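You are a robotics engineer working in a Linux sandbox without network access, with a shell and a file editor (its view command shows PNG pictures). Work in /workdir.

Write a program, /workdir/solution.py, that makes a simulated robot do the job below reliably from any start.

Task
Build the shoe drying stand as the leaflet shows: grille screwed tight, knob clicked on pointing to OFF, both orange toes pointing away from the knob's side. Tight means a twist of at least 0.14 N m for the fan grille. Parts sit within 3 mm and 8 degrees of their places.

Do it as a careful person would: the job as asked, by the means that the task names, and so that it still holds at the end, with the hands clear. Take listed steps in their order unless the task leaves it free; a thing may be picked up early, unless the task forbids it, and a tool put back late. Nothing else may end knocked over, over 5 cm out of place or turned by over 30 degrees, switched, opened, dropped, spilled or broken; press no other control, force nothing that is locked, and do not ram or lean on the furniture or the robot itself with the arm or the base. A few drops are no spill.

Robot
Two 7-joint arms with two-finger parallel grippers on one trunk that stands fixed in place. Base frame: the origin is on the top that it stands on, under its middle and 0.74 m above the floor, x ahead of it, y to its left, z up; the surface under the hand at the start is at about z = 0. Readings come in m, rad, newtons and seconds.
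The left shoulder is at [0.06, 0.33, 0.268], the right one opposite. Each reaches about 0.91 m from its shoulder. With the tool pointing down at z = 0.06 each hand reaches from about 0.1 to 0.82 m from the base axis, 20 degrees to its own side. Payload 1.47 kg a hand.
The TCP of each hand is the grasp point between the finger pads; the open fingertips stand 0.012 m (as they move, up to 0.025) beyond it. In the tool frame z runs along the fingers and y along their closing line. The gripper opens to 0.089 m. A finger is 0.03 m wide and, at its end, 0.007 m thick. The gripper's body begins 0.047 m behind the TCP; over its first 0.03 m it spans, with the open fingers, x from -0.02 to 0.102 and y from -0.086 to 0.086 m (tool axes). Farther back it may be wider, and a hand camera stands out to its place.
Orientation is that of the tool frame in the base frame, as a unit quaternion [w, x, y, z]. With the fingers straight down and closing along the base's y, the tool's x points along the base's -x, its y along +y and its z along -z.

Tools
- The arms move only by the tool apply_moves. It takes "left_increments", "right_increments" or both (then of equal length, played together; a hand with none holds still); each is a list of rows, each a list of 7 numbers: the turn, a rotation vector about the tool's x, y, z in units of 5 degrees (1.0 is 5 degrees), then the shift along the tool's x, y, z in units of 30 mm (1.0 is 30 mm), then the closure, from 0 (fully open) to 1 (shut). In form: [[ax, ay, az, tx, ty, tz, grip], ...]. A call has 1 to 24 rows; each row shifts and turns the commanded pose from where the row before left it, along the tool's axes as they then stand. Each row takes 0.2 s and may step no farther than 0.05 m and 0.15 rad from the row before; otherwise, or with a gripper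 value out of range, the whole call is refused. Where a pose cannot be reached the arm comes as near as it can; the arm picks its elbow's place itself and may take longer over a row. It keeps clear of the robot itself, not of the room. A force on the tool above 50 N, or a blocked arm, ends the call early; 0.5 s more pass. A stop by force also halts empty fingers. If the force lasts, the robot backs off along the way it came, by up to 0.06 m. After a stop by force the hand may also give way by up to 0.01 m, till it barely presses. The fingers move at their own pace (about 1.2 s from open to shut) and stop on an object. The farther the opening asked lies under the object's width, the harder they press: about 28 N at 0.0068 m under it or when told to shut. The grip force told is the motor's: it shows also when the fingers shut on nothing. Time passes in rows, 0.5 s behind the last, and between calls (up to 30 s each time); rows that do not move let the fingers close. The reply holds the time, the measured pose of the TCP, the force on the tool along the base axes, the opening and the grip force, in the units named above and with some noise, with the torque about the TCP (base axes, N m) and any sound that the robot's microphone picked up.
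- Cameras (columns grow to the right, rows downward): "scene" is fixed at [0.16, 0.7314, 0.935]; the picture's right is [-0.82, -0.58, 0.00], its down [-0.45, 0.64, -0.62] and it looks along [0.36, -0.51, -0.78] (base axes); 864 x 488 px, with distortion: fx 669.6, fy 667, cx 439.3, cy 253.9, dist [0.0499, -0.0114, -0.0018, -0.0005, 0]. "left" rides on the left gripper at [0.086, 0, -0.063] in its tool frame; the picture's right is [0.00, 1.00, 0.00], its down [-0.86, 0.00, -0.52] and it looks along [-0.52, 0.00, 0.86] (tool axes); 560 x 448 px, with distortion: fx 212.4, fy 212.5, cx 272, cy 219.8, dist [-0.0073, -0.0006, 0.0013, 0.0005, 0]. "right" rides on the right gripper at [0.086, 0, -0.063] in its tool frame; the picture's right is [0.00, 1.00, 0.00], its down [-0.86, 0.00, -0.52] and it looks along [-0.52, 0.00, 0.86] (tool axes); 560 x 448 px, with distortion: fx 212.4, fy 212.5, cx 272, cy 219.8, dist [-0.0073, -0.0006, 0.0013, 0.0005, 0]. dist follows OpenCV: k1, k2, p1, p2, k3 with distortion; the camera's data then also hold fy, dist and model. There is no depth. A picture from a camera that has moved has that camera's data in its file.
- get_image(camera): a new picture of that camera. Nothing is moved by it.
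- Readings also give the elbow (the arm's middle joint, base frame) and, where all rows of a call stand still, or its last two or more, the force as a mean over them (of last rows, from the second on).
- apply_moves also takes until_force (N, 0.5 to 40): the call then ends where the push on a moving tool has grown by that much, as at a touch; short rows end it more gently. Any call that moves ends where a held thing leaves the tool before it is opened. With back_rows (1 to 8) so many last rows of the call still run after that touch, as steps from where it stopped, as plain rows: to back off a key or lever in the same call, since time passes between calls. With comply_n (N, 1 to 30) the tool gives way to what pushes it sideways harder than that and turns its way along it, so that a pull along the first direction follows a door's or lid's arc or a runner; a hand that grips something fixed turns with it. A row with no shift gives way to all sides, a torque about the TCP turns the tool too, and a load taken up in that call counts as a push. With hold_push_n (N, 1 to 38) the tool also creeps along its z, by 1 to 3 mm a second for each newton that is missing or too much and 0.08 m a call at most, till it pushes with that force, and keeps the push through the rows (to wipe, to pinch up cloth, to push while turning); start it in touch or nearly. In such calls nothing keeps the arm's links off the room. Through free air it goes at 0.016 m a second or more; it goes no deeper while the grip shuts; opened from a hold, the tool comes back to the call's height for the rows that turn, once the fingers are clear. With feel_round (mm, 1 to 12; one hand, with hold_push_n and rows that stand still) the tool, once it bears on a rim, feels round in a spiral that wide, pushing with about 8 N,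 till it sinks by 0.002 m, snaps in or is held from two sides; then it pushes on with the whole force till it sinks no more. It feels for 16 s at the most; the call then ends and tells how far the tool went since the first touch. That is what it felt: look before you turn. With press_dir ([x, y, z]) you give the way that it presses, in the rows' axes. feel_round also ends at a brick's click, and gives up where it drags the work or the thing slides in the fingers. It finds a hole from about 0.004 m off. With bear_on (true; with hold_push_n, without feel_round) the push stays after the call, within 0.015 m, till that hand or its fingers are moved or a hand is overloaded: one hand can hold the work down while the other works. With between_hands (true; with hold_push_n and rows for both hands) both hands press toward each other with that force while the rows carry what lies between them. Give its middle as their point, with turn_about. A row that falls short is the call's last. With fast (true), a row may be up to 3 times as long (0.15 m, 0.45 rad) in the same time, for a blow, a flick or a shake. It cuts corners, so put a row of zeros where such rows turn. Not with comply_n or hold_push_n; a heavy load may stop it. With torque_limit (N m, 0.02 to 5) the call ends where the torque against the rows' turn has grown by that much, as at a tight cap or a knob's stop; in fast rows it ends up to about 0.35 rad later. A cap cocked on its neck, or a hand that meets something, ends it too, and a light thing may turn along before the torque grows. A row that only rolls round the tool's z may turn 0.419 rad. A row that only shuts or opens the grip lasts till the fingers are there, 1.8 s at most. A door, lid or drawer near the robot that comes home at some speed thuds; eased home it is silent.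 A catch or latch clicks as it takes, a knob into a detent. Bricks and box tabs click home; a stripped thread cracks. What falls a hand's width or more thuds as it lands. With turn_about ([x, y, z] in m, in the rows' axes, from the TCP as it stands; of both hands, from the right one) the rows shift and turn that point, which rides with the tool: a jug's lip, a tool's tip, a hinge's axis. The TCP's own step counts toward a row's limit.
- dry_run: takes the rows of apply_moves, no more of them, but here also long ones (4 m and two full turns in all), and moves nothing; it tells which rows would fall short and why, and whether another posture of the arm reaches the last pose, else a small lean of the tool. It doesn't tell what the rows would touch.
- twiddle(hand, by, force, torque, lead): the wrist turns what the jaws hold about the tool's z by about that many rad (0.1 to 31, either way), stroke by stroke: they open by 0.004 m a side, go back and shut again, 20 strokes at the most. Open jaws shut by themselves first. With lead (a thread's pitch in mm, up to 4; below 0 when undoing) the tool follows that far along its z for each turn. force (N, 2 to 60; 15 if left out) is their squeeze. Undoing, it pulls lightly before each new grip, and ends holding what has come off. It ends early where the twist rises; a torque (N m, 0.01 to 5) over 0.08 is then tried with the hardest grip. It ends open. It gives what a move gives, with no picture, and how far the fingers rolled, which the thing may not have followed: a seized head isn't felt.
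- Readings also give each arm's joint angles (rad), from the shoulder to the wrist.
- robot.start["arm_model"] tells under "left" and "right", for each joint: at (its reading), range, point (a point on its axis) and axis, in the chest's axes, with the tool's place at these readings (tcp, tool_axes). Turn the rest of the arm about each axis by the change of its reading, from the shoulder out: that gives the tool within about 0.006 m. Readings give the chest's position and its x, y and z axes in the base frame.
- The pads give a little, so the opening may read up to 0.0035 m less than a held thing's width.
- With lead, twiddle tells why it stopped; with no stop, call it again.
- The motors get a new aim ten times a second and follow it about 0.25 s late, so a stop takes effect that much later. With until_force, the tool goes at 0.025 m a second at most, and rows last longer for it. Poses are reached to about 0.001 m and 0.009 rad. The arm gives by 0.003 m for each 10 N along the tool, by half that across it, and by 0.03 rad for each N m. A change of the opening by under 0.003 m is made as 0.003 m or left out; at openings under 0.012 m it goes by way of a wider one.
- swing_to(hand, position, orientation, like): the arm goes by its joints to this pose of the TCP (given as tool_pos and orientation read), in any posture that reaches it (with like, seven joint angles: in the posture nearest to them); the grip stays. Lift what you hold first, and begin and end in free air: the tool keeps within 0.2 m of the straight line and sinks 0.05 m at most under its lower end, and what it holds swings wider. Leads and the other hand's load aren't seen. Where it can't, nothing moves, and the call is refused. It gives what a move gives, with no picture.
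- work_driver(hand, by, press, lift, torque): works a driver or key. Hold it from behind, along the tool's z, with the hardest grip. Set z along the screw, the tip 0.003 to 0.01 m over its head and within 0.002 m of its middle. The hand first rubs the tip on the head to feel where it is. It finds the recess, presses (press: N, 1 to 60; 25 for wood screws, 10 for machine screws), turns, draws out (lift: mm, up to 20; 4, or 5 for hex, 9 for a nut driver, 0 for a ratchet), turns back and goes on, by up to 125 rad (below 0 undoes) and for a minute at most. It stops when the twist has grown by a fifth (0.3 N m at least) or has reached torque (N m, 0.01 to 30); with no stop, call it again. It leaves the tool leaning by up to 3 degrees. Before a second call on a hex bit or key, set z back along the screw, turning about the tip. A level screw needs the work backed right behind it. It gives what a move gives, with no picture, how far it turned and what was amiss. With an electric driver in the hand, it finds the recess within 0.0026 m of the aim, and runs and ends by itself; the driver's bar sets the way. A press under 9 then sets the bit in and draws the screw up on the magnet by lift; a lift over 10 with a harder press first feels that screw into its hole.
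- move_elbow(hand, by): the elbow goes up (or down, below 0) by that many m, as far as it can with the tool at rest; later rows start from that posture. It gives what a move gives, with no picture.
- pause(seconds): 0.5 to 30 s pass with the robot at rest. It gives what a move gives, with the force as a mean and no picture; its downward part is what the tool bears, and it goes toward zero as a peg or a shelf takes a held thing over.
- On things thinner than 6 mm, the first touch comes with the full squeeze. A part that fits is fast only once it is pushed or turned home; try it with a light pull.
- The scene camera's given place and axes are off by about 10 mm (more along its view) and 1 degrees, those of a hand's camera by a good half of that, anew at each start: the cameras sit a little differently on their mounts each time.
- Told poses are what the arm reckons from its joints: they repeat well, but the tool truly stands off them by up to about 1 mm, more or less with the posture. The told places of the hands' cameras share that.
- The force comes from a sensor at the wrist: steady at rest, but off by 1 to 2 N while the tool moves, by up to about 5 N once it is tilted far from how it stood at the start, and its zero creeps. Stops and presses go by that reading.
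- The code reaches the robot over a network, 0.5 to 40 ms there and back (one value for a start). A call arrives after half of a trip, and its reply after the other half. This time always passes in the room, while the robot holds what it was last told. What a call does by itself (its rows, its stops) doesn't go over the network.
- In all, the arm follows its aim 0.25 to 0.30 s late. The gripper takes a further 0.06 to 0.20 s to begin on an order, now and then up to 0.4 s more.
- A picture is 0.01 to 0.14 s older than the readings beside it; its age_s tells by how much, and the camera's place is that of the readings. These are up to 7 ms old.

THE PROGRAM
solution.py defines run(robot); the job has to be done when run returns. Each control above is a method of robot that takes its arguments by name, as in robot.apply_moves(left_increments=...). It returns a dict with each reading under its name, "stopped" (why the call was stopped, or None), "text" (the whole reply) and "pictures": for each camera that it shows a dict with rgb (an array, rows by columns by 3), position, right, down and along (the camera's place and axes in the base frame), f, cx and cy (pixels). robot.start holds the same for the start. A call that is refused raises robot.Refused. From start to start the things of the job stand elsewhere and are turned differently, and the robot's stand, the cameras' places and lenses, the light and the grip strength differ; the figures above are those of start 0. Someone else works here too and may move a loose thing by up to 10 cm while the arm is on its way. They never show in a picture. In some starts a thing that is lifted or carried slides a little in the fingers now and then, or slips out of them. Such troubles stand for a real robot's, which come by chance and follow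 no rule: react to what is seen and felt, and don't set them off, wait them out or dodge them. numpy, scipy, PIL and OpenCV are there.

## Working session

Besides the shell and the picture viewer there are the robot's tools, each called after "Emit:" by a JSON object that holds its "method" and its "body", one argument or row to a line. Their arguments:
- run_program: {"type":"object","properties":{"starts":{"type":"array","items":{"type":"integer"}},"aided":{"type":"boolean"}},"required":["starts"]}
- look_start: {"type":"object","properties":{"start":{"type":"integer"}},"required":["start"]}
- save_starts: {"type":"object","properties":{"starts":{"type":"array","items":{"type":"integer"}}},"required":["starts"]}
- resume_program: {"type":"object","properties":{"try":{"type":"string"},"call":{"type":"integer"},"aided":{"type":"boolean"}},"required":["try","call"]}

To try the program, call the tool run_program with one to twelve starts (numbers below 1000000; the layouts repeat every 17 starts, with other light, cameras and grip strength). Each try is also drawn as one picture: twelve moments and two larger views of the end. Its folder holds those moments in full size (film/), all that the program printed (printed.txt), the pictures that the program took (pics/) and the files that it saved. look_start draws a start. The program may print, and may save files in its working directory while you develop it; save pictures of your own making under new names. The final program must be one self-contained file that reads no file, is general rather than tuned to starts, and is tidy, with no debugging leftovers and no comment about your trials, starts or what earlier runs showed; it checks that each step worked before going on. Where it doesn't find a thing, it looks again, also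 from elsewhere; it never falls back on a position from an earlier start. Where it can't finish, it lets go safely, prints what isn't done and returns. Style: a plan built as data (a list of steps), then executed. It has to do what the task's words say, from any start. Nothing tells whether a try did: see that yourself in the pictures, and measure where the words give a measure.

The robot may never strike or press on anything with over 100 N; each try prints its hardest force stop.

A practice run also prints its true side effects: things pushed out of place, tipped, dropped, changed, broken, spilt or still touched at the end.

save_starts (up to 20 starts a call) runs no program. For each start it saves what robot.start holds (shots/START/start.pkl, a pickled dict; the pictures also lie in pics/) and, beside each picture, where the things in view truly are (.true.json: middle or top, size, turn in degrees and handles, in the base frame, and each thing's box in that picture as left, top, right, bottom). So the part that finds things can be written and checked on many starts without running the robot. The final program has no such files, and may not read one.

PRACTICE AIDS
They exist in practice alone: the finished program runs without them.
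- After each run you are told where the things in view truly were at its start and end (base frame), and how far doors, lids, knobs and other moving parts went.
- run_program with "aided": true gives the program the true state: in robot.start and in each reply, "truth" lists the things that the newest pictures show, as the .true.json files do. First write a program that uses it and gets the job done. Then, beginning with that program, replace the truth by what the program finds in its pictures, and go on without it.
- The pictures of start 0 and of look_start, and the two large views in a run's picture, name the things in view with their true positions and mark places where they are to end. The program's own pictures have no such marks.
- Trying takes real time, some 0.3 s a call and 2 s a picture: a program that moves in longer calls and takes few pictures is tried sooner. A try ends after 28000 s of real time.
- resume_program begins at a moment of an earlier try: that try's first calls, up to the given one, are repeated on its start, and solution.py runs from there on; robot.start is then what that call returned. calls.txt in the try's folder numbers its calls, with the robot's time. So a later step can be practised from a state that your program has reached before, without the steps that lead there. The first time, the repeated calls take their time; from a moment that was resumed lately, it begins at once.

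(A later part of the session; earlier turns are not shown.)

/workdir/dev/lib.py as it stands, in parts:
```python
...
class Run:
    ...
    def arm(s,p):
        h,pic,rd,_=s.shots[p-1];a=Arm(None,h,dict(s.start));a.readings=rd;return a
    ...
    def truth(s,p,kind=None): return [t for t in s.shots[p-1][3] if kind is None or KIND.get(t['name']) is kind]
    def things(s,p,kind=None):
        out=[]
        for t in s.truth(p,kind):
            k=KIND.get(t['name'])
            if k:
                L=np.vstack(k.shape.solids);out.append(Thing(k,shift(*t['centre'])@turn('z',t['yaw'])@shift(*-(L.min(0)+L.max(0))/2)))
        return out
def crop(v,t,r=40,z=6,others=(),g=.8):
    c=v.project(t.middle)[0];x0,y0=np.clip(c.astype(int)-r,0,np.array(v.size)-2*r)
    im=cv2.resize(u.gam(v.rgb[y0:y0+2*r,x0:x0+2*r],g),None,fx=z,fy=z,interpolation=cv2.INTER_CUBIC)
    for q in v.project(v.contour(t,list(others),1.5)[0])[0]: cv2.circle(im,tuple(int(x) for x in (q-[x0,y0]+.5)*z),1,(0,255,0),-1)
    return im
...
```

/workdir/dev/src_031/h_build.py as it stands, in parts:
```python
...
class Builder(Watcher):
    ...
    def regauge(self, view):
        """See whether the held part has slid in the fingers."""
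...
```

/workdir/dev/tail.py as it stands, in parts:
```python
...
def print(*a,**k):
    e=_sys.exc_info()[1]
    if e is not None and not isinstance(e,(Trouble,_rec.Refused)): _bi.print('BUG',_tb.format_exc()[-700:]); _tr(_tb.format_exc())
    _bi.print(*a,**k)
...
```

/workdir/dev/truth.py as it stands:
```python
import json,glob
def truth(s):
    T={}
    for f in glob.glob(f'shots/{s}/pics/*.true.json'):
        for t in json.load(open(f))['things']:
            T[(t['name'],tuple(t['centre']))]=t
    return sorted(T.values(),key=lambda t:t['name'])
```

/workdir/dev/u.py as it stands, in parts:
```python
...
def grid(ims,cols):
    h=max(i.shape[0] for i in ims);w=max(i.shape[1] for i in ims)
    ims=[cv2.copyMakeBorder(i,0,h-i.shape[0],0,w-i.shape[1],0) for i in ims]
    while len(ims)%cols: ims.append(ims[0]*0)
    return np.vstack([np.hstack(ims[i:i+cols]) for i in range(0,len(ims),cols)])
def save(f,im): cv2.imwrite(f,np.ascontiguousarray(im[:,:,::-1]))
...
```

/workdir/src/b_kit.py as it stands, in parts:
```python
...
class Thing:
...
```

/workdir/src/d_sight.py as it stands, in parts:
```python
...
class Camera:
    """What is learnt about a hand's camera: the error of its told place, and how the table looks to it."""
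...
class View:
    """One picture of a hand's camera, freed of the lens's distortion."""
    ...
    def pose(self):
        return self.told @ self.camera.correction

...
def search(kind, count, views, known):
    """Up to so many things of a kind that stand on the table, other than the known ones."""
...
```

View /tmp/a.png

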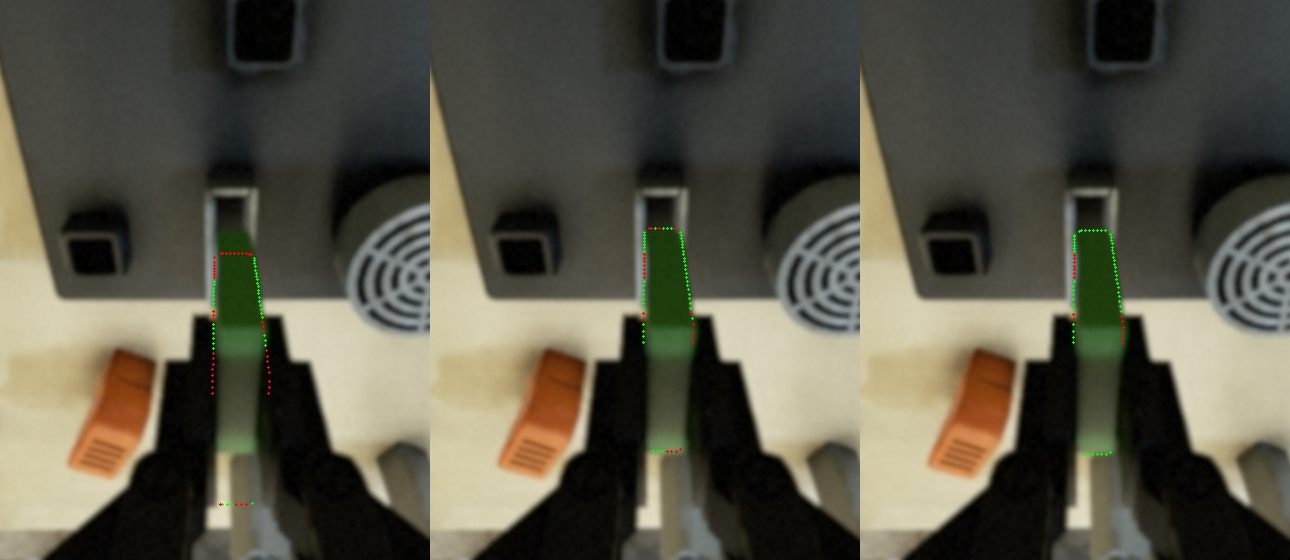

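```bash
cd /workdir && grep -H "SLID" runs/02[0-9]*/trace.txt runs/03[0-4]*/trace.txt | sed 's/runs\///;s/\/trace.txt://;s/  */ /g' | cut -c1-150; cat runs/02[79]*/trace.txt runs/03[0-4]*/trace.txt | grep -c regauge; sed -n 60,214p src/a_geometry.py
```

```text
020_start12 regauge p102 sup=0.55 SLID [ 1.5 0. -1.1 0. -6. 0. ] err=[ 0.2 -3.2 1.8] yaw=0 tilt=2
020_start12 regauge p131 sup=0.65 SLID [ 0.4 0. -0.9 0. -3.2 -0. ] err=[ 0.5 -1.1 2.3] yaw=0 tilt=91
020_start12 regauge p141 sup=0.88 SLID [-0.4 -0. -1.2 -0. 0.8 -0. ] err=[-2.1 0.8 -0. ] yaw=0 tilt=90
020_start13 regauge p68 sup=0.87 SLID [ 0.3 0. 1.7 -0. -1.1 -0. ] err=[-0.6 -0.3 1.1] yaw=0 tilt=1
020_start13 regauge p79 sup=0.79 SLID [ 0.1 0. -1. 0. -0.5 1.6] err=[-0.1 -0.4 0.3] yaw=-1.0 tilt=0
020_start13 regauge p283 sup=0.56 SLID [-16.1 -0.1 -1. -0. 11.8 0. ] err=[ 1.4 -2.1 -3.2] yaw=-10.0 tilt=90
020_start13 regauge p376 sup=0.35 SLID [ 0.7 -0. -1.8 -0. -2.6 -0. ] err=[-2.2 -1.7 1.9] yaw=0.0 tilt=180
020_start13 regauge p415 sup=0.37 SLID [ 0.5 0. -1. 0. -1.2 0. ] err=[-3.4 2.6 1.9] yaw=-0.3 tilt=180
020_start14 regauge p26 sup=0.83 SLID [-0.1 -0. -1.8 0. 0.3 -0. ] err=[-0.5 -0.9 1.9] yaw=-0.3 tilt=0
021_start11 regauge p88 sup=0.73 SLID [ 0. 0. -1.4 -0. 0. 0. ] err=[-0.6 -0.5 1.2] yaw=0.4 tilt=0
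021_start11 regauge p92 sup=0.81 SLID [ 0.1 -0. -2. -0. -0.1 0. ] err=[-0.5 0.1 2.1] yaw=-0.0 tilt=0
021_start12 regauge p17 sup=0.72 SLID [ 0.4 -0. -0.5 0. -1.9 -0. ] err=[-1. -2.6 -0.5] yaw=0.0 tilt=0
021_start12 regauge p25 sup=0.52 SLID [ 0. -0. -0.9 -0. -0.1 -0. ] err=[-0.5 -2.5 0.3] yaw=0.1 tilt=0
021_start12 regauge p54 sup=0.68 SLID [-0.3 0. -1.5 0. 1.2 0. ] err=[ 0. -1.4 1.6] yaw=-0.2 tilt=1
021_start12 regauge p66 sup=0.72 SLID [ 0. 0. -1.2 0. -0.2 -0. ] err=[-1.1 -1.3 1.1] yaw=0.4 tilt=0
021_start12 regauge p98 sup=0.78 SLID [-0.2 0. -2.5 0. 0.7 0. ] err=[-0.4 -1.1 2.9] yaw=-0.2 tilt=0
021_start13 regauge p17 sup=0.58 SLID [-0.6 -0. -0.6 -0. 0.8 0. ] err=[-0.7 -0.4 0.8] yaw=0 tilt=0
021_start13 regauge p35 sup=0.75 SLID [ 0.5 0. 0.4 0. -0.4 0. ] err=[0.3 0.1 0.5] yaw=-0.1 tilt=0
021_start14 regauge p31 sup=0.76 SLID [ 0. 0. -1.6 -0. -0.4 0. ] err=[ 0.1 -0.4 1.5] yaw=0.1 tilt=0
021_start14 regauge p75 sup=0.88 SLID [-0.1 0. 1.4 0. 0.3 0. ] err=[0.1 0.4 0.3] yaw=0 tilt=180
021_start14 regauge p81 sup=0.82 SLID [-0.1 -0. -1. -0. -0.1 0. ] err=[ 0.7 -1.3 0.2] yaw=0 tilt=90
021_start14 regauge p101 sup=0.59 SLID [ 0.1 0. -0.7 0. 0.2 -3.2] err=[ 0.6 -0.1 0.3] yaw=4.8 tilt=1
021_start14 regauge p146 sup=0.76 SLID [-0. 0. -1.4 0. -0. 0. ] err=[ 0.8 -0.1 1. ] yaw=-0.0 tilt=0
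021_start16 regauge p21 sup=0.71 SLID [-0.4 -0. 2.3 0. -0.5 0. ] err=[ 0.6 -0.7 0.8] yaw=-0.0 tilt=0
021_start16 regauge p33 sup=0.72 SLID [ 0. -0. -1.3 -0. -0.3 0. ] err=[-1. -0.8 1.7] yaw=0.1 tilt=0
021_start16 regauge p47 sup=0.67 SLID [ 0.4 0. 3.1 -0. -0. 0. ] err=[-1.1 -0.1 -0.5] yaw=-1.0 tilt=0
021_start16 regauge p60 sup=0.65 SLID [ 0.3 0. 0.6 -0. 0.3 0. ] err=[ 0.1 -0.5 -0.1] yaw=0 tilt=0
021_start16 regauge p81 sup=0.60 SLID [-0.1 -0. -1.1 0. 0.1 0. ] err=[-0.4 0.2 0.7] yaw=0.5 tilt=0
021_start16 regauge p93 sup=0.60 SLID [-0.4 0. 2.7 -0. -0.1 0. ] err=[0.4 0. 0. ] yaw=-0.1 tilt=0
021_start16 regauge p97 sup=0.76 SLID [-0. 0. -0.9 -0. 0.3 -0. ] err=[-0.4 0.7 1.1] yaw=0.3 tilt=0
021_start5 regauge p43 sup=0.65 SLID [-0. -0. -1.4 0. 0. -0. ] err=[-0.4 -1.3 0.7] yaw=0.3 tilt=0
021_start5 regauge p51 sup=0.70 SLID [ 0.2 -0. -0.9 0. -0.2 0. ] err=[-0.8 -0.3 1.4] yaw=-0.4 tilt=0
021_start5 regauge p63 sup=0.73 SLID [-0.3 -0. -1.4 0. -0.6 -0. ] err=[-0.3 -0. 1.7] yaw=-0.4 tilt=0
021_start5 regauge p83 sup=0.75 SLID [-0.1 0. -1.5 -0. 0.4 -0. ] err=[-0.2 0.8 1.6] yaw=0.3 tilt=1
021_start9 regauge p70 sup=0.74 SLID [ 0.3 -0. -1.3 0. -1.2 -0. ] err=[-0.9 -0.1 0.9] yaw=-0.2 tilt=0
021_start9 regauge p74 sup=0.66 SLID [-0. -0. -1.9 0. 0.5 0. ] err=[0.1 0.1 2.3] yaw=-0.1 tilt=0
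022_start1 regauge p32 sup=0.79 SLID [-0.5 -0.1 3.6 -0.1 2.2 9.5] err=[-0.2 -0.6 0.4] yaw=2.3 tilt=0
022_start1 regauge p57 sup=0.77 SLID [-0. 0. 0.8 -0. -0. 0. ] err=[ 0.1 -0.8 0.1] yaw=-0.0 tilt=0
022_start4 regauge p17 sup=0.85 SLID [-0.1 -0. -1.4 -0. 0.1 0. ] err=[-0.1 0.1 1.5] yaw=0.1 tilt=0
022_start4 regauge p59 sup=0.52 SLID [ 0.7 -0. -0.7 0.1 -2.8 -3.4] err=[-0.5 0.1 1.3] yaw=158.9 tilt=175
022_start4 regauge p71 sup=0.85 SLID [ 1.1 -0. 0.9 -0. -4.6 -3.7] err=[ 0.4 -0.6 0.9] yaw=-19.0 tilt=4
022_start7 regauge p17 sup=0.24 SLID [ 3.7 -0.3 3.5 -0.3 -15. -5.5] err=[-5. 2.2 0.7] yaw=6.8 tilt=0
022_start7 regauge p30 sup=0.25 SLID [-0.3 0. 9.2 0. 1. -0. ] err=[ 0.4 -1.8 -1.9] yaw=0 tilt=10
022_start7 regauge p64 sup=0.53 SLID [ 0.2 -0. 0.6 0. -0.8 -5.2] err=[-0.7 -0.5 -1.4] yaw=4.5 tilt=0
022_start7 regauge p108 sup=0.81 SLID [-0. 0. -1.8 -0. -0. 0. ] err=[-0.4 -1.1 0.1] yaw=0.1 tilt=1
023_start1 regauge p52 sup=0.82 SLID [ 0.9 0. 0.4 0.1 -4.4 3.1] err=[-0.6 -2. 0.3] yaw=-13.0 tilt=86
023_start1 regauge p65 sup=0.56 SLID [ 0.8 -0. -0.5 -0.1 -2.1 -7.6] err=[-0.5 -1.7 0.5] yaw=76.2 tilt=180
023_start1 regauge p66 sup=0.64 SLID [ 0.3 0. -0.9 0. -1.1 0.3] err=[-0.3 -1.4 0.1] yaw=77.9 tilt=179
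023_start1 regauge p71 sup=0.67 SLID [-0. 0.1 -2.3 0.3 -0.1 1.8] err=[0.3 1. 0.5] yaw=82.4 tilt=180
023_start1 regauge p76 sup=0.64 SLID [ 0.3 -0.3 -1.7 -1.7 -2.9 -3.6] err=[-1.2 -2.3 -0.2] yaw=98.5 tilt=177
023_start1 regauge p258 sup=0.84 SLID [-1.6 -0.1 21.2 0. -4.3 -0. ] err=[-0.4 0.4 -0.1] yaw=0.1 tilt=3
023_start1 regauge p306 sup=0.82 SLID [-1.6 0.1 21.6 -0. -7.4 -0. ] err=[-1.2 0.7 0.1] yaw=0.0 tilt=6
023_start1 regauge p310 sup=0.81 SLID [-0.6 0. 1.4 0. 0. 0. ] err=[-0.5 -0.3 -0.6] yaw=0.1 tilt=0
023_start2 regauge p44 sup=0.48 SLID [ 0.7 0. -0.8 -0. -4.6 -0. ] err=[-1.1 -1.4 1.3] yaw=0 tilt=0
023_start2 regauge p82 sup=0.69 SLID [-0.1 -0. -1. -0.2 -0.4 -1.4] err=[-0.3 -0.6 0.4] yaw=-1.6 tilt=0
023_start4 regauge p17 sup=0.85 SLID [-0.1 -0. -1.5 0. 0.4 -0. ] err=[0.4 0.3 1.6] yaw=-0.2 tilt=0
023_start4 regauge p76 sup=0.48 SLID [ 0.2 -0. -1. 0. -1.2 -0. ] err=[-2.2 0.5 2. ] yaw=0 tilt=1
023_start4 regauge p83 sup=0.46 SLID [-0.4 -0. -1.9 -0. 1.8 -0. ] err=[-0.5 0.7 -0.1] yaw=0 tilt=0
023_start4 regauge p94 sup=0.76 SLID [ 0.3 0. 5.1 -0.1 -0.8 10. ] err=[-0.6 0.6 -0.7] yaw=-0.1 tilt=0
023_start4 regauge p128 sup=0.82 SLID [ 1.3 -0. 5.9 0. -9.6 -0. ] err=[-2.2 0.3 -0.2] yaw=-0.2 tilt=5
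023_start4 regauge p177 sup=0.60 SLID [-0.1 -0. 0.9 0. 1.1 0. ] err=[-0.3 -0.1 1.2] yaw=0.2 tilt=0
023_start4 regauge p188 sup=0.81 SLID [-0.1 -0. -1.6 -0. 0.3 -0. ] err=[-0.5 -0.4 1.1] yaw=-0.3 tilt=0
023_start6 regauge p78 sup=0.67 SLID [ 0.1 -0. -1.4 -0. -0.2 -0. ] err=[ 0.1 -0.8 0.1] yaw=0.1 tilt=0
023_start6 regauge p94 sup=0.85 SLID [-0.1 0.3 4.7 -0. 3. -0. ] err=[0.3 0.4 0.1] yaw=-0.2 tilt=4
023_start6 regauge p98 sup=0.83 SLID [-0.4 0.3 -1.1 0. 0.4 0. ] err=[-0.4 -0. 0.6] yaw=0.2 tilt=8
023_start6 regauge p136 sup=0.84 SLID [ 0.1 -0. 5.5 0. -0.7 0. ] err=[0.4 0.2 0.7] yaw=0.3 tilt=1
023_start6 regauge p145 sup=0.75 SLID [-1.1 -0. -2.5 -0. 3.8 0. ] err=[-0.8 -0.2 0.9] yaw=-0.7 tilt=1
023_start7 regauge p43 sup=0.72 SLID [ 0.9 0.1 -3. 0.1 -3.2 2.1] err=[ 2.6 -1.8 2.5] yaw=0.0 tilt=0
023_start7 regauge p116 sup=0.46 SLID [-2.2 0. 1.5 -0. -1.2 0. ] err=[ 1.3 -1.5 -4.9] yaw=-0.2 tilt=1
023_start7 regauge p127 sup=0.73 SLID [-0.3 -0. 2. -0. -0.5 0. ] err=[-0.3 -1.5 0.5] yaw=-0.2 tilt=1
023_start7 regauge p143 sup=0.78 SLID [-0.4 -0.1 3.5 0. 2.8 -0. ] err=[-0.5 -0.7 0.6] yaw=-0.3 tilt=3
023_start7 regauge p147 sup=0.79 SLID [ 0.4 0.2 5.4 0. -0.5 -0. ] err=[-0.7 -0.9 1.1] yaw=0.2 tilt=3
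023_start7 regauge p153 sup=0.83 SLID [-0.6 0.3 -1.5 0. 0.4 -0. ] err=[0.9 0.4 0.9] yaw=0.0 tilt=9
023_start7 regauge p161 sup=0.79 SLID [-0.1 -0. -1.7 0. 0.4 -0. ] err=[1.1 0.1 1.2] yaw=-0.3 tilt=17
023_start7 regauge p162 sup=0.82 SLID [-0.1 0. 4.4 -0. 1.4 0. ] err=[-0.7 -0.7 0.6] yaw=-0.5 tilt=1
024_start0 regauge p79 sup=0.70 SLID [-0.2 -0. -1.6 -0. 0.4 -0. ] err=[-0.3 1.5 1.5] yaw=0.7 tilt=0
024_start10 regauge p23 sup=0.80 SLID [ 0.1 0. -1.5 -0. -0.4 -0. ] err=[ 0.3 -0.5 1.2] yaw=-0.2 tilt=0
024_start3 regauge p213 sup=0.73 SLID [-1.3 0.1 -0.8 -0. 4.5 -4.8] err=[-0.7 0.1 0.7] yaw=-175.4 tilt=90
024_start3 regauge p219 sup=0.58 SLID [-3.2 0.3 1.2 0.1 2.9 -4.8] err=[-0. -0.8 -2.9] yaw=158.3 tilt=3
024_start5 regauge p27 sup=0.66 SLID [ 0. 0. -1.1 -0. -0.2 0. ] err=[-0.9 -0. 0.6] yaw=0 tilt=0
024_start5 regauge p75 sup=0.61 SLID [-0.8 0. 0.2 0. 2.6 -0. ] err=[ 0.9 -0.6 0.1] yaw=0.0 tilt=0
024_start5 regauge p85 sup=0.49 SLID [-2.9 0. 3.5 -0. -0.5 -0. ] err=[-1.3 2. -3.9] yaw=-0.4 tilt=90
024_start5 regauge p91 sup=0.66 SLID [-0.6 0. -0.1 -0. 2.4 -0. ] err=[ 0.8 -1. -0.1] yaw=-0.1 tilt=0
024_start5 regauge p118 sup=0.78 SLID [ 0.7 -0. -2. -0. -0.5 -0. ] err=[-1. 0.2 1.3] yaw=0.4 tilt=0
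024_start8 regauge p27 sup=0.86 SLID [-0. -0. -1.4 0. 0.2 -0. ] err=[-0.3 0.3 0.6] yaw=0.1 tilt=0
024_start8 regauge p104 sup=0.65 SLID [-0.9 0. 1.5 0. 1.7 0. ] err=[ 0.5 0.2 -0.3] yaw=-0.1 tilt=1
024_start9 regauge p27 sup=0.58 SLID [ 0.4 0. -1.3 -0. -0.2 0. ] err=[-0.1 -0. 1.8] yaw=0 tilt=0
024_start9 regauge p67 sup=0.89 SLID [-0.3 -0. 1.7 -0. 1.9 0. ] err=[-1. 0.7 0.2] yaw=-0.0 tilt=0
024_start9 regauge p86 sup=0.80 SLID [ 0.3 -0. -1.5 0. -0.4 0. ] err=[-0.8 -0.2 1.9] yaw=-0.3 tilt=0
024_start9 regauge p94 sup=0.66 SLID [-0.1 -0. -2.1 -0. 0.8 0. ] err=[-0.3 -0.2 2.6] yaw=-0.5 tilt=0
026_start11 regauge p99 sup=0.66 SLID [-0.3 -0. -1.6 -0. 1.9 -0. ] err=[-0.2 -0.1 2. ] yaw=0.2 tilt=180
026_start11 regauge p123 sup=0.73 SLID [-0.3 -0. -0.8 0. -0.7 0. ] err=[ 0.4 -0.8 0.6] yaw=0.3 tilt=0
026_start11 regauge p139 sup=0.81 SLID [-0.2 -0. -1.5 0. 0.6 -0. ] err=[-0.5 0.2 0.9] yaw=0.2 tilt=0
026_start12 regauge p17 sup=0.83 SLID [ 0.2 -0. -1.2 -0. -0.8 -0. ] err=[-0.2 -2.2 1. ] yaw=0.3 tilt=0
026_start12 regauge p56 sup=0.78 SLID [ 0.1 0. -2. 0. 1.3 0. ] err=[ 0.4 -1.3 2.1] yaw=0.4 tilt=1
026_start12 regauge p64 sup=0.62 SLID [-0.2 -0. -0.8 -0. 0. 0. ] err=[-1.3 -0.8 1.4] yaw=-0.4 tilt=1
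026_start12 regauge p68 sup=0.77 SLID [ 0.1 0. -0.8 -0. -0.1 0. ] err=[-0.6 -1.3 0.9] yaw=0.3 tilt=0
026_start12 regauge p80 sup=0.80 SLID [-0.1 0. -1.3 0. -0.3 0. ] err=[-0.1 -1.5 1.6] yaw=-0.3 tilt=0
026_start12 regauge p89 sup=0.68 SLID [-2.4 0. 0.6 -0. -0.2 -0. ] err=[ 0.1 0.5 -2. ] yaw=-0.3 tilt=0
026_start12 regauge p100 sup=0.80 SLID [ 0.8 0. -1.5 0. -0.4 0. ] err=[-0.1 0.4 1.6] yaw=-0.4 tilt=0
026_start12 regauge p119 sup=0.69 SLID [-0. -0. -2. 0. -2.4 0. ] err=[0.3 0.2 1.4] yaw=0.0 tilt=2
026_start12 regauge p134 sup=0.71 SLID [-0.1 -0. -2.3 -0. 0.8 0. ] err=[-0.9 -0.8 1.4] yaw=-0.1 tilt=0
026_start14 regauge p113 sup=0.59 SLID [-2.1 0. 2.1 -0. 5.4 -0. ] err=[ 0.3 -0.3 -1. ] yaw=-0.2 tilt=0
026_start14 regauge p124 sup=0.60 SLID [-0.1 -0. -1.3 -0. 0.2 0. ] err=[ 0.3 -0.1 0.8] yaw=-0.6 tilt=1
026_start15 regauge p105 sup=0.51 SLID [-0. 0. 0.8 0. -0.3 -0. ] err=[-0.4 0.4 -0.3] yaw=-0.2 tilt=0
026_start16 regauge p51 sup=0.66 SLID [-0.1 -0. 0.3 -0.3 2.1 7.1] err=[-0.7 1.4 -0.2] yaw=-5.7 tilt=0
027_start16 regauge p22 sup=0.79 SLID [-1.4 -0. 0.1 0. 5.7 0.8] err=[ 0.8 -0.5 0.5] yaw=84.3 tilt=175
027_start16 regauge p111 sup=0.59 SLID [-9. -1. 5.6 -0.4 8.2 6.3] err=[ 1.1 2. -6.4] yaw=-82.1 tilt=7
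027_start16 regauge p118 sup=0.72 SLID [ 0.1 0. -2.2 0. 0.3 -2.5] err=[-0.1 0.4 2.4] yaw=0.1 tilt=0
027_start16 regauge p151 sup=0.58 SLID [-0.9 -0. -1.6 0. 0.4 -0. ] err=[-0.6 -0.4 1.7] yaw=-0.2 tilt=90
027_start16 regauge p168 sup=0.80 SLID [ 2.2 0. 0.2 -0. -2. 0. ] err=[0.6 0.2 0. ] yaw=0.2 tilt=0
027_start16 regauge p188 sup=0.56 SLID [-0.9 -0. 1.8 -0. 2.7 -0. ] err=[-0.7 0.6 1.6] yaw=0.0 tilt=1
027_start4 regauge p29 sup=0.82 SLID [-0.1 0. -1.3 0. 0.2 -0. ] err=[ 0. -0.1 1.4] yaw=-0.3 tilt=1
027_start4 regauge p33 sup=0.75 SLID [-0. 0. 1.2 0. -0.3 -0. ] err=[-0.2 0.1 0.6] yaw=-0.3 tilt=0
027_start4 regauge p71 sup=0.67 SLID [-0. 0. 4.2 0. -0.5 -0. ] err=[-0.7 0.2 -0. ] yaw=0.2 tilt=0
027_start4 regauge p79 sup=0.65 SLID [ 0.2 0. 2.3 -0. -0.4 0. ] err=[-0. -0.8 -0.1] yaw=0.5 tilt=0
027_start4 regauge p103 sup=0.80 SLID [-0. -0. -1.4 0. 0.2 -0. ] err=[ 0.1 -0.8 1.6] yaw=0.3 tilt=0
029_start108 regauge p66 sup=0.69 SLID [-0. -0. 1.1 -0. 0.4 0. ] err=[-0.6 -0.7 0.5] yaw=0.0 tilt=0
029_start108 regauge p77 sup=0.74 SLID [ 0. 0. 1. -0. 0. 0.] err=[-0.2 -0.8 -0.2] yaw=0.2 tilt=0
029_start108 regauge p101 sup=0.86 SLID [ 0.4 0. 3.4 0. -4.2 0. ] err=[-0.7 -0.5 -0.3] yaw=-0.2 tilt=3
029_start109 regauge p17 sup=0.82 SLID [ 1.6 0. 1.4 -0. -0.6 2.3] err=[ 0.6 0. -0.5] yaw=0.2 tilt=1
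029_start109 regauge p25 sup=0.70 SLID [ 0.2 0. 1.6 0. -1.3 0. ] err=[ 1.3 -0.2 0.1] yaw=0.1 tilt=1
029_start109 regauge p40 sup=0.68 SLID [ 0.6 -0. -2.9 -0.1 -2.1 -2.9] err=[-0.2 -0.5 0.7] yaw=0.9 tilt=0
029_start109 regauge p58 sup=0.73 SLID [ 0.1 0. 1.1 -0. 0.2 0. ] err=[ 0.2 -0. 0.3] yaw=0.0 tilt=0
029_start109 regauge p68 sup=0.76 SLID [-0. 0. 4.9 0. -0.5 0. ] err=[ 0.2 -0.4 0.5] yaw=-0.1 tilt=0
029_start109 regauge p84 sup=0.86 SLID [-0.3 0. 1.7 -0. 2.1 0. ] err=[-0.9 -0.4 1.4] yaw=-0.2 tilt=2
029_start109 regauge p92 sup=0.80 SLID [-0. 0. 2.5 0. 0.5 -0. ] err=[ 0.6 -0.6 1.1] yaw=0.2 tilt=0
029_start110 regauge p83 sup=0.70 SLID [-0.1 -0. -1.1 0. 0.3 -0. ] err=[-0. 0.3 0.8] yaw=-0.2 tilt=0
029_start110 regauge p95 sup=0.83 SLID [ 0.2 -0. -1.1 -0. -0.6 -0. ] err=[ 0.7 -0.1 1. ] yaw=0.2 tilt=0
029_start111 regauge p22 sup=0.45 SLID [-0.3 -0. -2.9 -0. 1. 0. ] err=[-1.5 0.8 1.5] yaw=0 tilt=3
029_start111 regauge p58 sup=0.63 SLID [ 0.1 0. 2.2 -0. -0.1 0. ] err=[0.4 0.1 0.2] yaw=0.3 tilt=0
029_start111 regauge p86 sup=0.63 SLID [-0.2 -0. -2. -0. 0.8 -0. ] err=[-0.9 0.4 1.2] yaw=-0.1 tilt=0
029_start112 regauge p23 sup=0.86 SLID [-0.2 -0. -2.4 -0. 1. -0. ] err=[-0.5 0.3 2.1] yaw=-0.0 tilt=0
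029_start112 regauge p27 sup=0.84 SLID [-1.3 -0. -0.5 0. 1.2 0. ] err=[-1.2 -0.2 -0.1] yaw=0.0 tilt=0
029_start112 regauge p56 sup=0.70 SLID [-0.1 -0. 1.5 -0. -0.2 -0. ] err=[-0.2 -0.4 0.9] yaw=0.2 tilt=0
029_start112 regauge p74 sup=0.68 SLID [-0.2 -0. -1.2 -0. -0.4 -0. ] err=[-0.1 -0.6 2. ] yaw=-0.3 tilt=0
029_start112 regauge p86 sup=0.82 SLID [ 0.4 0. -1.7 0. -0.9 0. ] err=[-0.6 -0.7 2.2] yaw=-0.3 tilt=0
029_start112 regauge p90 sup=0.82 SLID [-0.2 0. -1.8 -0. 1. 0. ] err=[-0.6 0.9 2.1] yaw=0.2 tilt=0
029_start112 regauge p94 sup=0.71 SLID [-0.3 -0. -2. 0. 1.2 0. ] err=[0.3 0.5 1.5] yaw=0.1 tilt=0
029_start113 regauge p31 sup=0.79 SLID [ 0.1 0. 3.7 -0. -0.1 0. ] err=[-0.6 -1. 1.6] yaw=-0.0 tilt=0
029_start113 regauge p72 sup=0.54 SLID [-0. 0. 5.5 -0. -1.4 -0. ] err=[-1.2 -0.5 -0.5] yaw=0.1 tilt=0
029_start114 regauge p17 sup=0.85 SLID [-0.2 0.1 4.6 0. 0.7 0. ] err=[-0.4 -2.2 1.9] yaw=-0.0 tilt=2
029_start114 regauge p56 sup=0.77 SLID [-0.7 0. -2.1 -0. 3.5 0. ] err=[ 0.6 -1.5 2.9] yaw=0.2 tilt=0
029_start114 regauge p64 sup=0.70 SLID [ 0.1 -0. -1.9 -0. -0.1 -0. ] err=[-0.1 -0.1 1.8] yaw=0.4 tilt=0
029_start114 regauge p68 sup=0.56 SLID [ 0.1 0. -1.6 -0. 0.2 0. ] err=[-1.3 -0.9 0.8] yaw=0.1 tilt=0
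029_start114 regauge p76 sup=0.62 SLID [-0.2 0. -0.9 0. 0.1 -0. ] err=[-0.2 -0.5 1.5] yaw=-0.6 tilt=0
029_start114 regauge p80 sup=0.54 SLID [-0.4 -0. -0.6 -0. 0.4 -0. ] err=[-1.6 -0.2 0.6] yaw=-0.3 tilt=0
029_start114 regauge p88 sup=0.81 SLID [ 2. -0. 1.9 0. -6. 0. ] err=[-0.7 1.2 1.2] yaw=-0.2 tilt=5
029_start114 regauge p109 sup=0.62 SLID [ 0.3 -0. -1.2 0. -1. -0. ] err=[-1.5 1.6 1.5] yaw=0.2 tilt=99
029_start115 regauge p17 sup=0.57 SLID [ 0.2 0. -1.8 -0. 0.1 -0. ] err=[-1.4 -1. 1.9] yaw=0 tilt=1
029_start115 regauge p39 sup=0.60 SLID [-10.9 -0. 11.5 -0. -4.9 0. ] err=[ -3.3 -5.4 -16.1] yaw=0.3 tilt=0
029_start115 regauge p79 sup=0.62 SLID [-0. -0. -1.3 0. 0.4 -0. ] err=[-1.5 -0.2 1.4] yaw=-0.4 tilt=0
029_start115 regauge p83 sup=0.62 SLID [ 0. -0. -1. 0. 0.6 0. ] err=[-2. 0.3 1.3] yaw=0.2 tilt=0
029_start115 regauge p95 sup=0.81 SLID [ 0.2 0. -1.7 0. -0.8 -0. ] err=[-0.8 -0.5 1.9] yaw=0.2 tilt=0
029_start115 regauge p99 sup=0.79 SLID [-0.3 -0. -1.9 0. 1.3 0. ] err=[-0.9 -0.8 1.6] yaw=0.2 tilt=0
029_start115 regauge p103 sup=0.74 SLID [-0.2 -0. -1.8 0. 0.6 -0. ] err=[-0.6 -0.2 1.5] yaw=0.5 tilt=0
029_start116 regauge p74 sup=0.69 SLID [-0.1 0. 0.8 0. -0.1 -0. ] err=[ 0. -1.1 -0.3] yaw=0.2 tilt=0
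029_start117 regauge p106 sup=0.69 SLID [ 0.1 -0. -1.3 -0. -0.3 -0. ] err=[-1. -0.3 1.1] yaw=0.2 tilt=0
029_start118 regauge p59 sup=0.68 SLID [ 0.3 -0. -1.5 -0. -0.3 0. ] err=[ 0.4 -0. 1.3] yaw=0 tilt=0
029_start118 regauge p72 sup=0.76 SLID [-0.2 -0. 1.8 0. 1.3 0. ] err=[-0.7 0.1 1. ] yaw=0.2 tilt=0
029_start118 regauge p106 sup=0.80 SLID [ 1.3 -0. 1.3 -0. -4.2 -0. ] err=[-0.7 -0. 0.3] yaw=-0.5 tilt=3
029_start118 regauge p110 sup=0.73 SLID [-0.1 0. -1.8 0. 0.5 -0. ] err=[-0.9 -1.2 1.3] yaw=-0.4 tilt=0
030_start119 regauge p51 sup=0.83 SLID [-0.1 -0. -1.7 0. -0. -0. ] err=[-1.8 0.1 -0.8] yaw=0 tilt=90
030_start119 regauge p62 sup=0.40 SLID [-7.8 -0. 3.4 0. 5.3 0. ] err=[-2.5 -0.5 -6.7] yaw=0 tilt=180
030_start120 regauge p42 sup=0.69 SLID [ 1.2 -0. 0.4 0. 1.2 -0. ] err=[ 0.3 1. -0.4] yaw=0 tilt=2
030_start120 regauge p109 sup=0.70 SLID [ -1.9 0.3 -0.9 0.1 7.1 -13.1] err=[ 1.7 -1.1 -1.6] yaw=7.8 tilt=90
030_start120 regauge p115 sup=0.65 SLID [ -2. 0.3 0.5 0. 7.6 -15.1] err=[ 1.4 -1.1 -1.3] yaw=-159.6 tilt=90
030_start120 regauge p121 sup=0.83 SLID [ 0.9 -0.1 -0.2 -0.1 -3.8 -6.6] err=[0.4 0.5 0.3] yaw=-143.4 tilt=5
030_start120 regauge p155 sup=0.60 SLID [ 0.7 0. 1.2 -0. -0.9 -0. ] err=[-0.9 -0.3 -1.2] yaw=-4.1 tilt=90
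030_start120 regauge p168 sup=0.53 SLID [-0.1 -0. 0.8 -0. -0.4 -0. ] err=[-0.8 0.4 -0.4] yaw=0.3 tilt=0
030_start120 regauge p184 sup=0.83 SLID [ 1.5 0. 5.5 -0. -7.9 -0. ] err=[-1.8 -0. -0.2] yaw=-0.3 tilt=7
030_start121 regauge p51 sup=0.67 SLID [ -2.1 0.3 0.8 0.3 8.5 -14. ] err=[-1.8 -0.9 -0.7] yaw=17.0 tilt=90
030_start121 regauge p57 sup=0.60 SLID [ 0.5 -0. -0.7 0. -1.9 -3.4] err=[-0.2 0. -1. ] yaw=130.7 tilt=0
030_start121 regauge p132 sup=0.79 SLID [-0.2 -0. -1.4 0. 0.6 0. ] err=[-0.3 -0.3 1.3] yaw=0.1 tilt=0
030_start122 regauge p70 sup=0.75 SLID [ 0.1 -0. -0.8 -0. -0.3 -0. ] err=[-0.2 -0. 0.8] yaw=-0.7 tilt=0
030_start122 regauge p83 sup=0.54 SLID [-4.5 0. 5.4 -0. -2.1 -0. ] err=[ 0.6 1.7 -6.4] yaw=0.0 tilt=0
030_start122 regauge p94 sup=0.73 SLID [ 0.9 -0. -1.6 0. -1.1 -0. ] err=[-0.7 1.2 1.4] yaw=-0.1 tilt=0
030_start122 regauge p114 sup=0.73 SLID [ 0.8 -0. -1.6 0. 0.6 0. ] err=[-0.9 0.4 1. ] yaw=-0.0 tilt=99
030_start122 regauge p132 sup=0.75 SLID [-0.1 0. -1.4 0. 0.3 -0. ] err=[0.6 1.4 1.3] yaw=0.1 tilt=99
030_start123 regauge p17 sup=0.86 SLID [-0.1 0. 3. 0. 0.4 0. ] err=[-0.2 -0.2 1.3] yaw=-0.1 tilt=0
030_start123 regauge p37 sup=0.76 SLID [-0. 0. -1.9 -0. 0.1 -0. ] err=[-2. -0.5 1. ] yaw=-86.0 tilt=90
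030_start123 regauge p44 sup=0.62 SLID [-0. -0. -1.9 0. 0.5 0. ] err=[-1.3 0.6 1.8] yaw=-0.4 tilt=0
030_start123 regauge p53 sup=0.35 SLID [-1.3 -0. -0. 0. 3.7 -0. ] err=[-0.6 0.8 -0.3] yaw=0.3 tilt=1
030_start123 regauge p69 sup=0.56 SLID [ 1.1 0. -2.3 -0. -4.8 -0. ] err=[ 0.3 -0.4 2.7] yaw=0 tilt=90
030_start123 regauge p167 sup=0.58 SLID [-0.1 0. 4.5 -0. 0.2 0. ] err=[ 0.9 -0.5 0.5] yaw=0.2 tilt=0
030_start123 regauge p178 sup=0.55 SLID [ 1.3 0. 2.6 0. -6.4 0. ] err=[-0.1 -0.6 1.3] yaw=-0.3 tilt=8
030_start123 regauge p189 sup=0.53 SLID [-0.2 0. 2.7 -0. 0.2 0. ] err=[ 0.4 -0.5 1.7] yaw=0.3 tilt=1
030_start123 regauge p197 sup=0.83 SLID [ 0. -0. 3.1 0. 2.7 0. ] err=[-0.4 0.3 -0.1] yaw=0.3 tilt=3
030_start123 regauge p201 sup=0.78 SLID [-0. -0. -1.1 -0. -0.2 -0. ] err=[-1.2 0.3 1. ] yaw=-0.0 tilt=0
030_start123 regauge p225 sup=0.59 SLID [-0.1 -0. 3.2 -0. 0.4 0. ] err=[0.6 0.7 1.3] yaw=0.4 tilt=1
030_start124 regauge p44 sup=0.45 SLID [-0.1 -0. 2.6 -0. 0.1 0. ] err=[-0.1 0.3 0.3] yaw=-0.2 tilt=1
030_start124 regauge p85 sup=0.48 SLID [-1.4 0. -0.7 0. 1.7 0. ] err=[-0.2 0.6 1.4] yaw=2.0 tilt=90
030_start124 regauge p91 sup=0.58 SLID [19.1 -0. 24.2 0. -1.1 0. ] err=[ 2.7 -10.4 1.8] yaw=0.0 tilt=6
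030_start124 regauge p122 sup=0.73 SLID [-0.3 0. 3.5 0. 1.2 0. ] err=[-0.1 0.2 1.7] yaw=-0.3 tilt=0
030_start124 regauge p126 sup=0.75 SLID [-0.2 -0. 2.7 -0. 0.8 -0. ] err=[ 0.3 -0.3 0.8] yaw=0.1 tilt=0
030_start125 regauge p35 sup=0.63 SLID [-0.2 -0. -0.2 -0. -2. -0. ] err=[-2.2 -0.1 0.5] yaw=0 tilt=0
030_start125 regauge p77 sup=0.76 SLID [-0. 0. -1.3 -0. 0.7 0.6] err=[-0.3 1. 0.9] yaw=1.2 tilt=0
030_start125 regauge p143 sup=0.69 SLID [-0.2 -0. -0.9 0. -0.4 -0. ] err=[0. 0.5 0.6] yaw=0.5 tilt=1
030_start125 regauge p171 sup=0.75 SLID [-0.3 0. -1.5 -0. 0.8 -0. ] err=[0.4 1.7 1.2] yaw=-0.3 tilt=0
030_start126 regauge p27 sup=0.35 SLID [ 1. 0. 5.1 -0. -0. 0. ] err=[-0.5 -0.8 -0.4] yaw=0.1 tilt=0
030_start126 regauge p65 sup=0.75 SLID [-0.2 -0. -1.1 -0.1 0.8 -2.4] err=[-0.7 0.4 0.9] yaw=0.5 tilt=0
030_start126 regauge p116 sup=0.68 SLID [ 0.1 -0. 2. -0. -0.4 0. ] err=[0.1 0.6 0.5] yaw=0.2 tilt=0
030_start126 regauge p124 sup=0.79 SLID [ 0.1 -0. 2.2 0. 0.4 0. ] err=[-0.1 -0.9 0.5] yaw=0.2 tilt=0
030_start126 regauge p136 sup=0.56 SLID [-0.2 0. -1. -0. -0.1 0. ] err=[-0.4 0.3 1.1] yaw=0.3 tilt=0
031_start110 regauge p17 sup=0.81 SLID [-0.2 -0. -0.8 0. -0. -0. ] err=[ 0.7 -0.1 0.8] yaw=-0.2 tilt=0
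031_start116 regauge p68 sup=0.85 SLID [-1.5 -0.1 0.2 0. -0.4 -0. ] err=[-1.2 0.9 -0. ] yaw=0 tilt=90
032_start110 regauge p21 sup=0.68 SLID [-0.3 0. -0.8 -0. 0.2 -0. ] err=[1. 0.1 1. ] yaw=0 tilt=0
032_start110 regauge p97 sup=0.59 SLID [-0.5 0. 1. 0. 1.7 -0. ] err=[ 0.4 -0.1 0.7] yaw=-0.7 tilt=0
032_start113 regauge p21 sup=0.47 SLID [-0.2 0. -1. -0. 0.5 0. ] err=[0.1 0.9 0.6] yaw=0 tilt=0
032_start113 regauge p34 sup=0.60 SLID [-0.9 0. 2.6 0. -0.3 -0. ] err=[-0.7 -1.7 0.2] yaw=-0.2 tilt=0
032_start113 regauge p98 sup=0.47 SLID [ 0. 0. 2.8 -0. 0.3 -0. ] err=[-1.5 -0.4 0.3] yaw=0.4 tilt=0
032_start113 regauge p118 sup=0.61 SLID [-0.4 -0. -0.7 0. -0.2 -0. ] err=[ 0.6 -1.4 1.8] yaw=0.3 tilt=0
032_start113 regauge p142 sup=0.83 SLID [-1.3 -0. -0. 0. 3.7 -0. ] err=[ 1. -0.1 -0.8] yaw=-0.1 tilt=1
032_start113 regauge p149 sup=0.79 SLID [ 1.4 0. 1.7 0. -4.7 0. ] err=[ 0.4 -3.8 0.5] yaw=-0.1 tilt=4
032_start113 regauge p157 sup=0.78 SLID [-0.1 0. 3.2 -0. 0.4 -0. ] err=[-0.5 -1.2 2.3] yaw=0.3 tilt=1
032_start113 regauge p161 sup=0.62 SLID [-0.1 0. -2.3 0. 0.7 -0. ] err=[-0.1 -1.9 2.2] yaw=-0.1 tilt=0
032_start116 regauge p21 sup=0.84 SLID [-2.5 0.1 0.5 0.1 2. -2.2] err=[-1.1 -0.5 -1.4] yaw=0.2 tilt=0
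032_start119 regauge p54 sup=0.58 SLID [-0.4 -0. -0.6 -0. -0. -0. ] err=[-0.2 -0.1 0.9] yaw=0.5 tilt=0
032_start119 regauge p67 sup=0.87 SLID [-0.3 -0. 1.1 0. 0.9 -0. ] err=[-0.1 0.9 0.7] yaw=0.6 tilt=1
032_start119 regauge p97 sup=0.63 SLID [-2.5 0. 0.3 0. -0.4 -0. ] err=[-0.8 -0.6 -2.5] yaw=0.1 tilt=0
032_start119 regauge p112 sup=0.76 SLID [ 0.6 0. -1.5 0. -0.4 -0. ] err=[-0.6 1.1 1.5] yaw=0.2 tilt=0
032_start119 regauge p120 sup=0.82 SLID [-0.1 0. -1.9 0. 0.8 -0. ] err=[-0.5 1.7 1.3] yaw=0.1 tilt=0
034_start40 regauge p35 sup=0.50 SLID [ 0.7 0. -0.2 -0. -3. 0. ] err=[-0.6 -0.5 0.6] yaw=0 tilt=0
034_start40 regauge p92 sup=0.83 SLID [ 0. -0. -2.1 -0. -0.3 0. ] err=[-0.4 -0.6 1.5] yaw=-0.1 tilt=0
535
    """The pose made of a shift and a rotation vector (six numbers)."""
    return frame(spin(step[3:]), step[:3])


def to_step(pose):
    return np.r_[pose[:3, 3], Rotation.from_matrix(pose[:3, :3]).as_rotvec()]


def gap(a, b):
    """Distance (m) and angle (degrees) between two poses."""
    step = to_step(inverse(a) @ b)
    return np.linalg.norm(step[:3]), np.degrees(np.linalg.norm(step[3:]))


def apart(a, b):
    """The distance between two places, seen from above."""
    return np.linalg.norm((a - b)[:2])


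def blend(a, b, share):
    return a @ from_step(to_step(inverse(a) @ b) * share)


def heading(pose):
    return np.degrees(np.arctan2(pose[1, 0], pose[0, 0]))


def wrap(degrees, period=360):
    return (degrees + period / 2) % period - period / 2


def unit(vectors):
    return vectors / (np.linalg.norm(vectors, axis=-1, keepdims=True) + 1e-12)


def dot(a, b):
    return np.einsum("...i,...i->...", a, b)


def outline(half_x, half_y, radius, z, at=(0, 0), steps=4):
    """A level rectangle with round corners, counterclockwise."""
    points = []
    for corner, (sx, sy) in enumerate([(1, 1), (-1, 1), (-1, -1), (1, -1)]):
        for angle in (corner + np.linspace(0, 1, steps)) * np.pi / 2:
            points.append((at[0] + sx * (half_x - radius) + radius * np.cos(angle),
                           at[1] + sy * (half_y - radius) + radius * np.sin(angle), z))
    return np.array(points)


def circle(radius, z, at=(0, 0), steps=32):
    angle = np.arange(steps) * 2 * np.pi / steps
    return np.c_[at[0] + radius * np.cos(angle), at[1] + radius * np.sin(angle), np.full(steps, z)]


def prism(half_x, half_y, radius, bottom, top, bevel, at=(0, 0)):
    """A block with round upright edges and a bevel round its top."""
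    return np.vstack([outline(half_x, half_y, radius, bottom, at),
                      outline(half_x, half_y, radius, top - bevel, at),
                      outline(half_x - bevel, half_y - bevel, max(radius - bevel, radius / 4), top, at)])


def drum(radius, bottom, top, at=(0, 0), steps=32):
    return np.vstack([circle(radius, bottom, at, steps), circle(radius, top, at, steps)])


def block(xs, ys, zs):
    return np.array(list(itertools.product(xs, ys, zs)), float)


def slab(profile, half, bevel, axis):
    """A convex counterclockwise profile (across, up), drawn out along x or y, with bevelled rims."""
    profile = np.array(profile, float)
    along = unit(np.roll(profile, -1, 0) - profile)
    inward = np.c_[-along[:, 1], along[:, 0]]
    before = np.roll(inward, 1, 0)
    inner = profile + bevel * (inward + before) / (1 + dot(inward, before))[:, None]
    layers = [(inner, -half), (profile, bevel - half), (profile, half - bevel), (inner, half)]
    points = np.vstack([np.c_[np.full(len(rim), offset), rim] for rim, offset in layers])
    return points if axis == "x" else points[:, [1, 0, 2]]


class Shape:
    """A union of convex solids with marks on it, given in mm.

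    A mark is a flat loop of points with the dark side on its left, seen from outside,
    and a sign: 1 if the loop is dark within, -1 if it is light within.
    """

    def __init__(self, solids, marks=()):
        self.solids = [np.asarray(solid, float) * MM for solid in solids]
        loops = [np.asarray(loop, float) * MM for loop, _ in marks]
        self.points = np.vstack(self.solids + loops)
        self.middles = np.array([(solid.min(0) + solid.max(0)) / 2 for solid in self.solids])
        self.radii = np.array([np.linalg.norm(solid - middle, axis=1).max()
                               for solid, middle in zip(self.solids, self.middles)])
        self.middle = (self.points.min(0) + self.points.max(0)) / 2
        self.radius = np.linalg.norm(self.points - self.middle, axis=1).max()
        self.planes, edges, first = [], [], 0
        for number, solid in enumerate(self.solids):
            hull = ConvexHull(solid)
            self.planes.append(np.unique(hull.equations.round(6) + 0.0, axis=0))
            for face, corner in np.ndindex(hull.neighbors.shape):
                other = hull.neighbors[face, corner]
                one, two = hull.equations[face, :3], hull.equations[other, :3]
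                if face < other and one @ two < 1 - 1e-9:
                    ends = np.delete(hull.simplices[face], corner) + first
                    edges.append((ends, one, two, unit(one + two), number))
            first += len(solid)
        for loop, (_, sign) in zip(loops, marks):
            following = np.roll(loop, -1, 0)
            normal = unit(np.cross(loop, following).sum(0))
            for i, along in enumerate(unit(following - loop)):
                ends = np.array([i, (i + 1) % len(loop)]) + first
                edges.append((ends, normal, -normal, sign * np.cross(along, normal), -1))
            first += len(loop)
        self.ends, self.face, self.other_face, self.outward, self.owner = map(np.array, zip(*edges))

    def cloud(self):
        """Points all over the surface, closer together on small solids."""
        points = []
        for solid, radius in zip(self.solids, self.radii):
            spacing = np.clip(radius / 7, 0.004, 0.012)
            for corners in solid[ConvexHull(solid).simplices]:
                count = int(np.ptp(corners, axis=0).max() / spacing) + 1
                shares = np.array([(i, j, count - i - j) for i in range(count + 1) for j in range(count + 1 - i)])
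                points.append(shares @ corners / count)
        points = np.vstack(points)
        return points[np.unique((points / 0.003).round(), axis=0, return_index=True)[1]]

    def inner(self):
        """A few points that lie a little under the surface."""
        points = self.cloud[np.random.default_rng(0).choice(len(self.cloud), 60)]
        return points + unit(self.middle - points) * (0.003 + self.radius / 25)

    def distance(self, points):
        """A lower bound on the distance of each point from the shape; below zero within it."""
        return np.min([(points @ planes[:, :3].T + planes[:, 3]).max(1) for planes in self.planes], axis=0)

    def hits(self, eyes, rays, swell=0.0):
        """Where each ray enters each solid, in lengths of the ray (inf for a miss)."""
        eyes, rays = np.broadcast_arrays(eyes, rays)
        result = np.full((len(self.solids), len(rays)), np.inf)
        to_middles = self.middles[:, None] - eyes
        ahead = np.maximum(dot(to_middles, unit(rays)), 0)
        near = dot(to_middles, to_middles) - ahead ** 2 < (self.radii[:, None] + swell) ** 2
        for number in np.flatnonzero(near.any(1)):
            normals, offsets = self.planes[number][:, :3].T, self.planes[number][:, 3]
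            rate = rays[near[number]] @ normals + 1e-12
            at = (swell - eyes[near[number]] @ normals - offsets) / rate
            enter = np.where(rate < 0, at, 0).max(1)
            leave = np.where(rate > 0, at, np.inf).min(1)
            result[number, near[number]] = np.where(enter < leave, enter, np.inf)
        return result
```

```bash
cd /workdir/dev && cat > t23.py <<'E'
from lib import *
import re
def events():
    out=[]
    for d in sorted(glob.glob('/workdir/runs/0*')):
        n=d.split('/')[-1]
        if not(os.path.exists(d+'/rec.pkl') and os.path.isdir(d+'/pics') and os.path.exists(d+'/cams.pkl')) or n<'027': continue
        R=None;kind=None;act=None
        for l in open(d+'/trace.txt'):
            m=re.match(r'TAKE #\d+ t=\S+ (.*) (left|right) ',l)
            if m: kind=m[1]
            if 'INSERT' in l or 'SETDOWN' in l: act=l.split()[0]
            m=re.search(r'regauge p(\d+)',l)
            if m:
                R=R or Run(n);p=int(m[1]);K=[k for k in PARTS if k.name==kind][0]
                if not R.shots[p-1][3]: continue
                a=R.arm(p);T=R.truth(p,K)
                if not T: continue
                i=int(np.argmin([np.linalg.norm(t['centre']-a.pose[:3,3]) for t in T]))
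                if np.linalg.norm(T[i]['centre']-a.pose[:3,3])>.07: continue
                out.append(dict(run=n,p=p,kind=kind,act=act,tilt=T[i]['tilt'],pose=R.things(p,K)[i].pose,file=R.files[p-1],shot=R.shots[p-1][:3],start=R.start,cam=(R.cams[a.hand].correction,R.cams[a.hand].table_colour)))
    return out
def load(e):
    h,pic,rd=e['shot'];a=Arm(None,h,dict(e['start']));a.readings=rd
    return a,View({**pic,'rgb':cv2.imread(e['file'])[:,:,::-1]},a,Camera(*e['cam'])),Thing([k for k in PARTS if k.name==e['kind']][0],e['pose'])
if __name__=='__main__':
    E=events();pickle.dump(E,open('/workdir/dev/regauge.pkl','wb'))
    print(collections.Counter((e['kind'],e['act']) for e in E if e['tilt']<=1))
    ims=[]
    for k in PARTS:
        es=[e for e in E if e['kind']==k.name and e['tilt']<=1 and e['act']=='INSERT']
        for e in es[::len(es)//3][:3]:
            a,v,t=load(e);ims.append(crop(v,t,100,1.3))
    u.save('/tmp/a.png',u.grid(ims,6))
E
python t23.py
```

```text
Counter({('long duct', 'INSERT'): 102, ('short duct', 'INSERT'): 50, ('paddle', 'INSERT'): 48, ('nozzle', 'INSERT'): 42, ('long duct', 'SETDOWN'): 38, ('nozzle', 'SETDOWN'): 28, ('fan wheel', 'INSERT'): 28, ('grille', 'INSERT'): 26, ('knob', 'INSERT'): 26, ('filter', 'INSERT'): 25, ('paddle', 'SETDOWN'): 22, ('short duct', 'SETDOWN'): 15, ('grille', 'SETDOWN'): 9, ('filter', 'SETDOWN'): 8, ('fan wheel', 'SETDOWN'): 7, ('knob', 'SETDOWN'): 7})
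```

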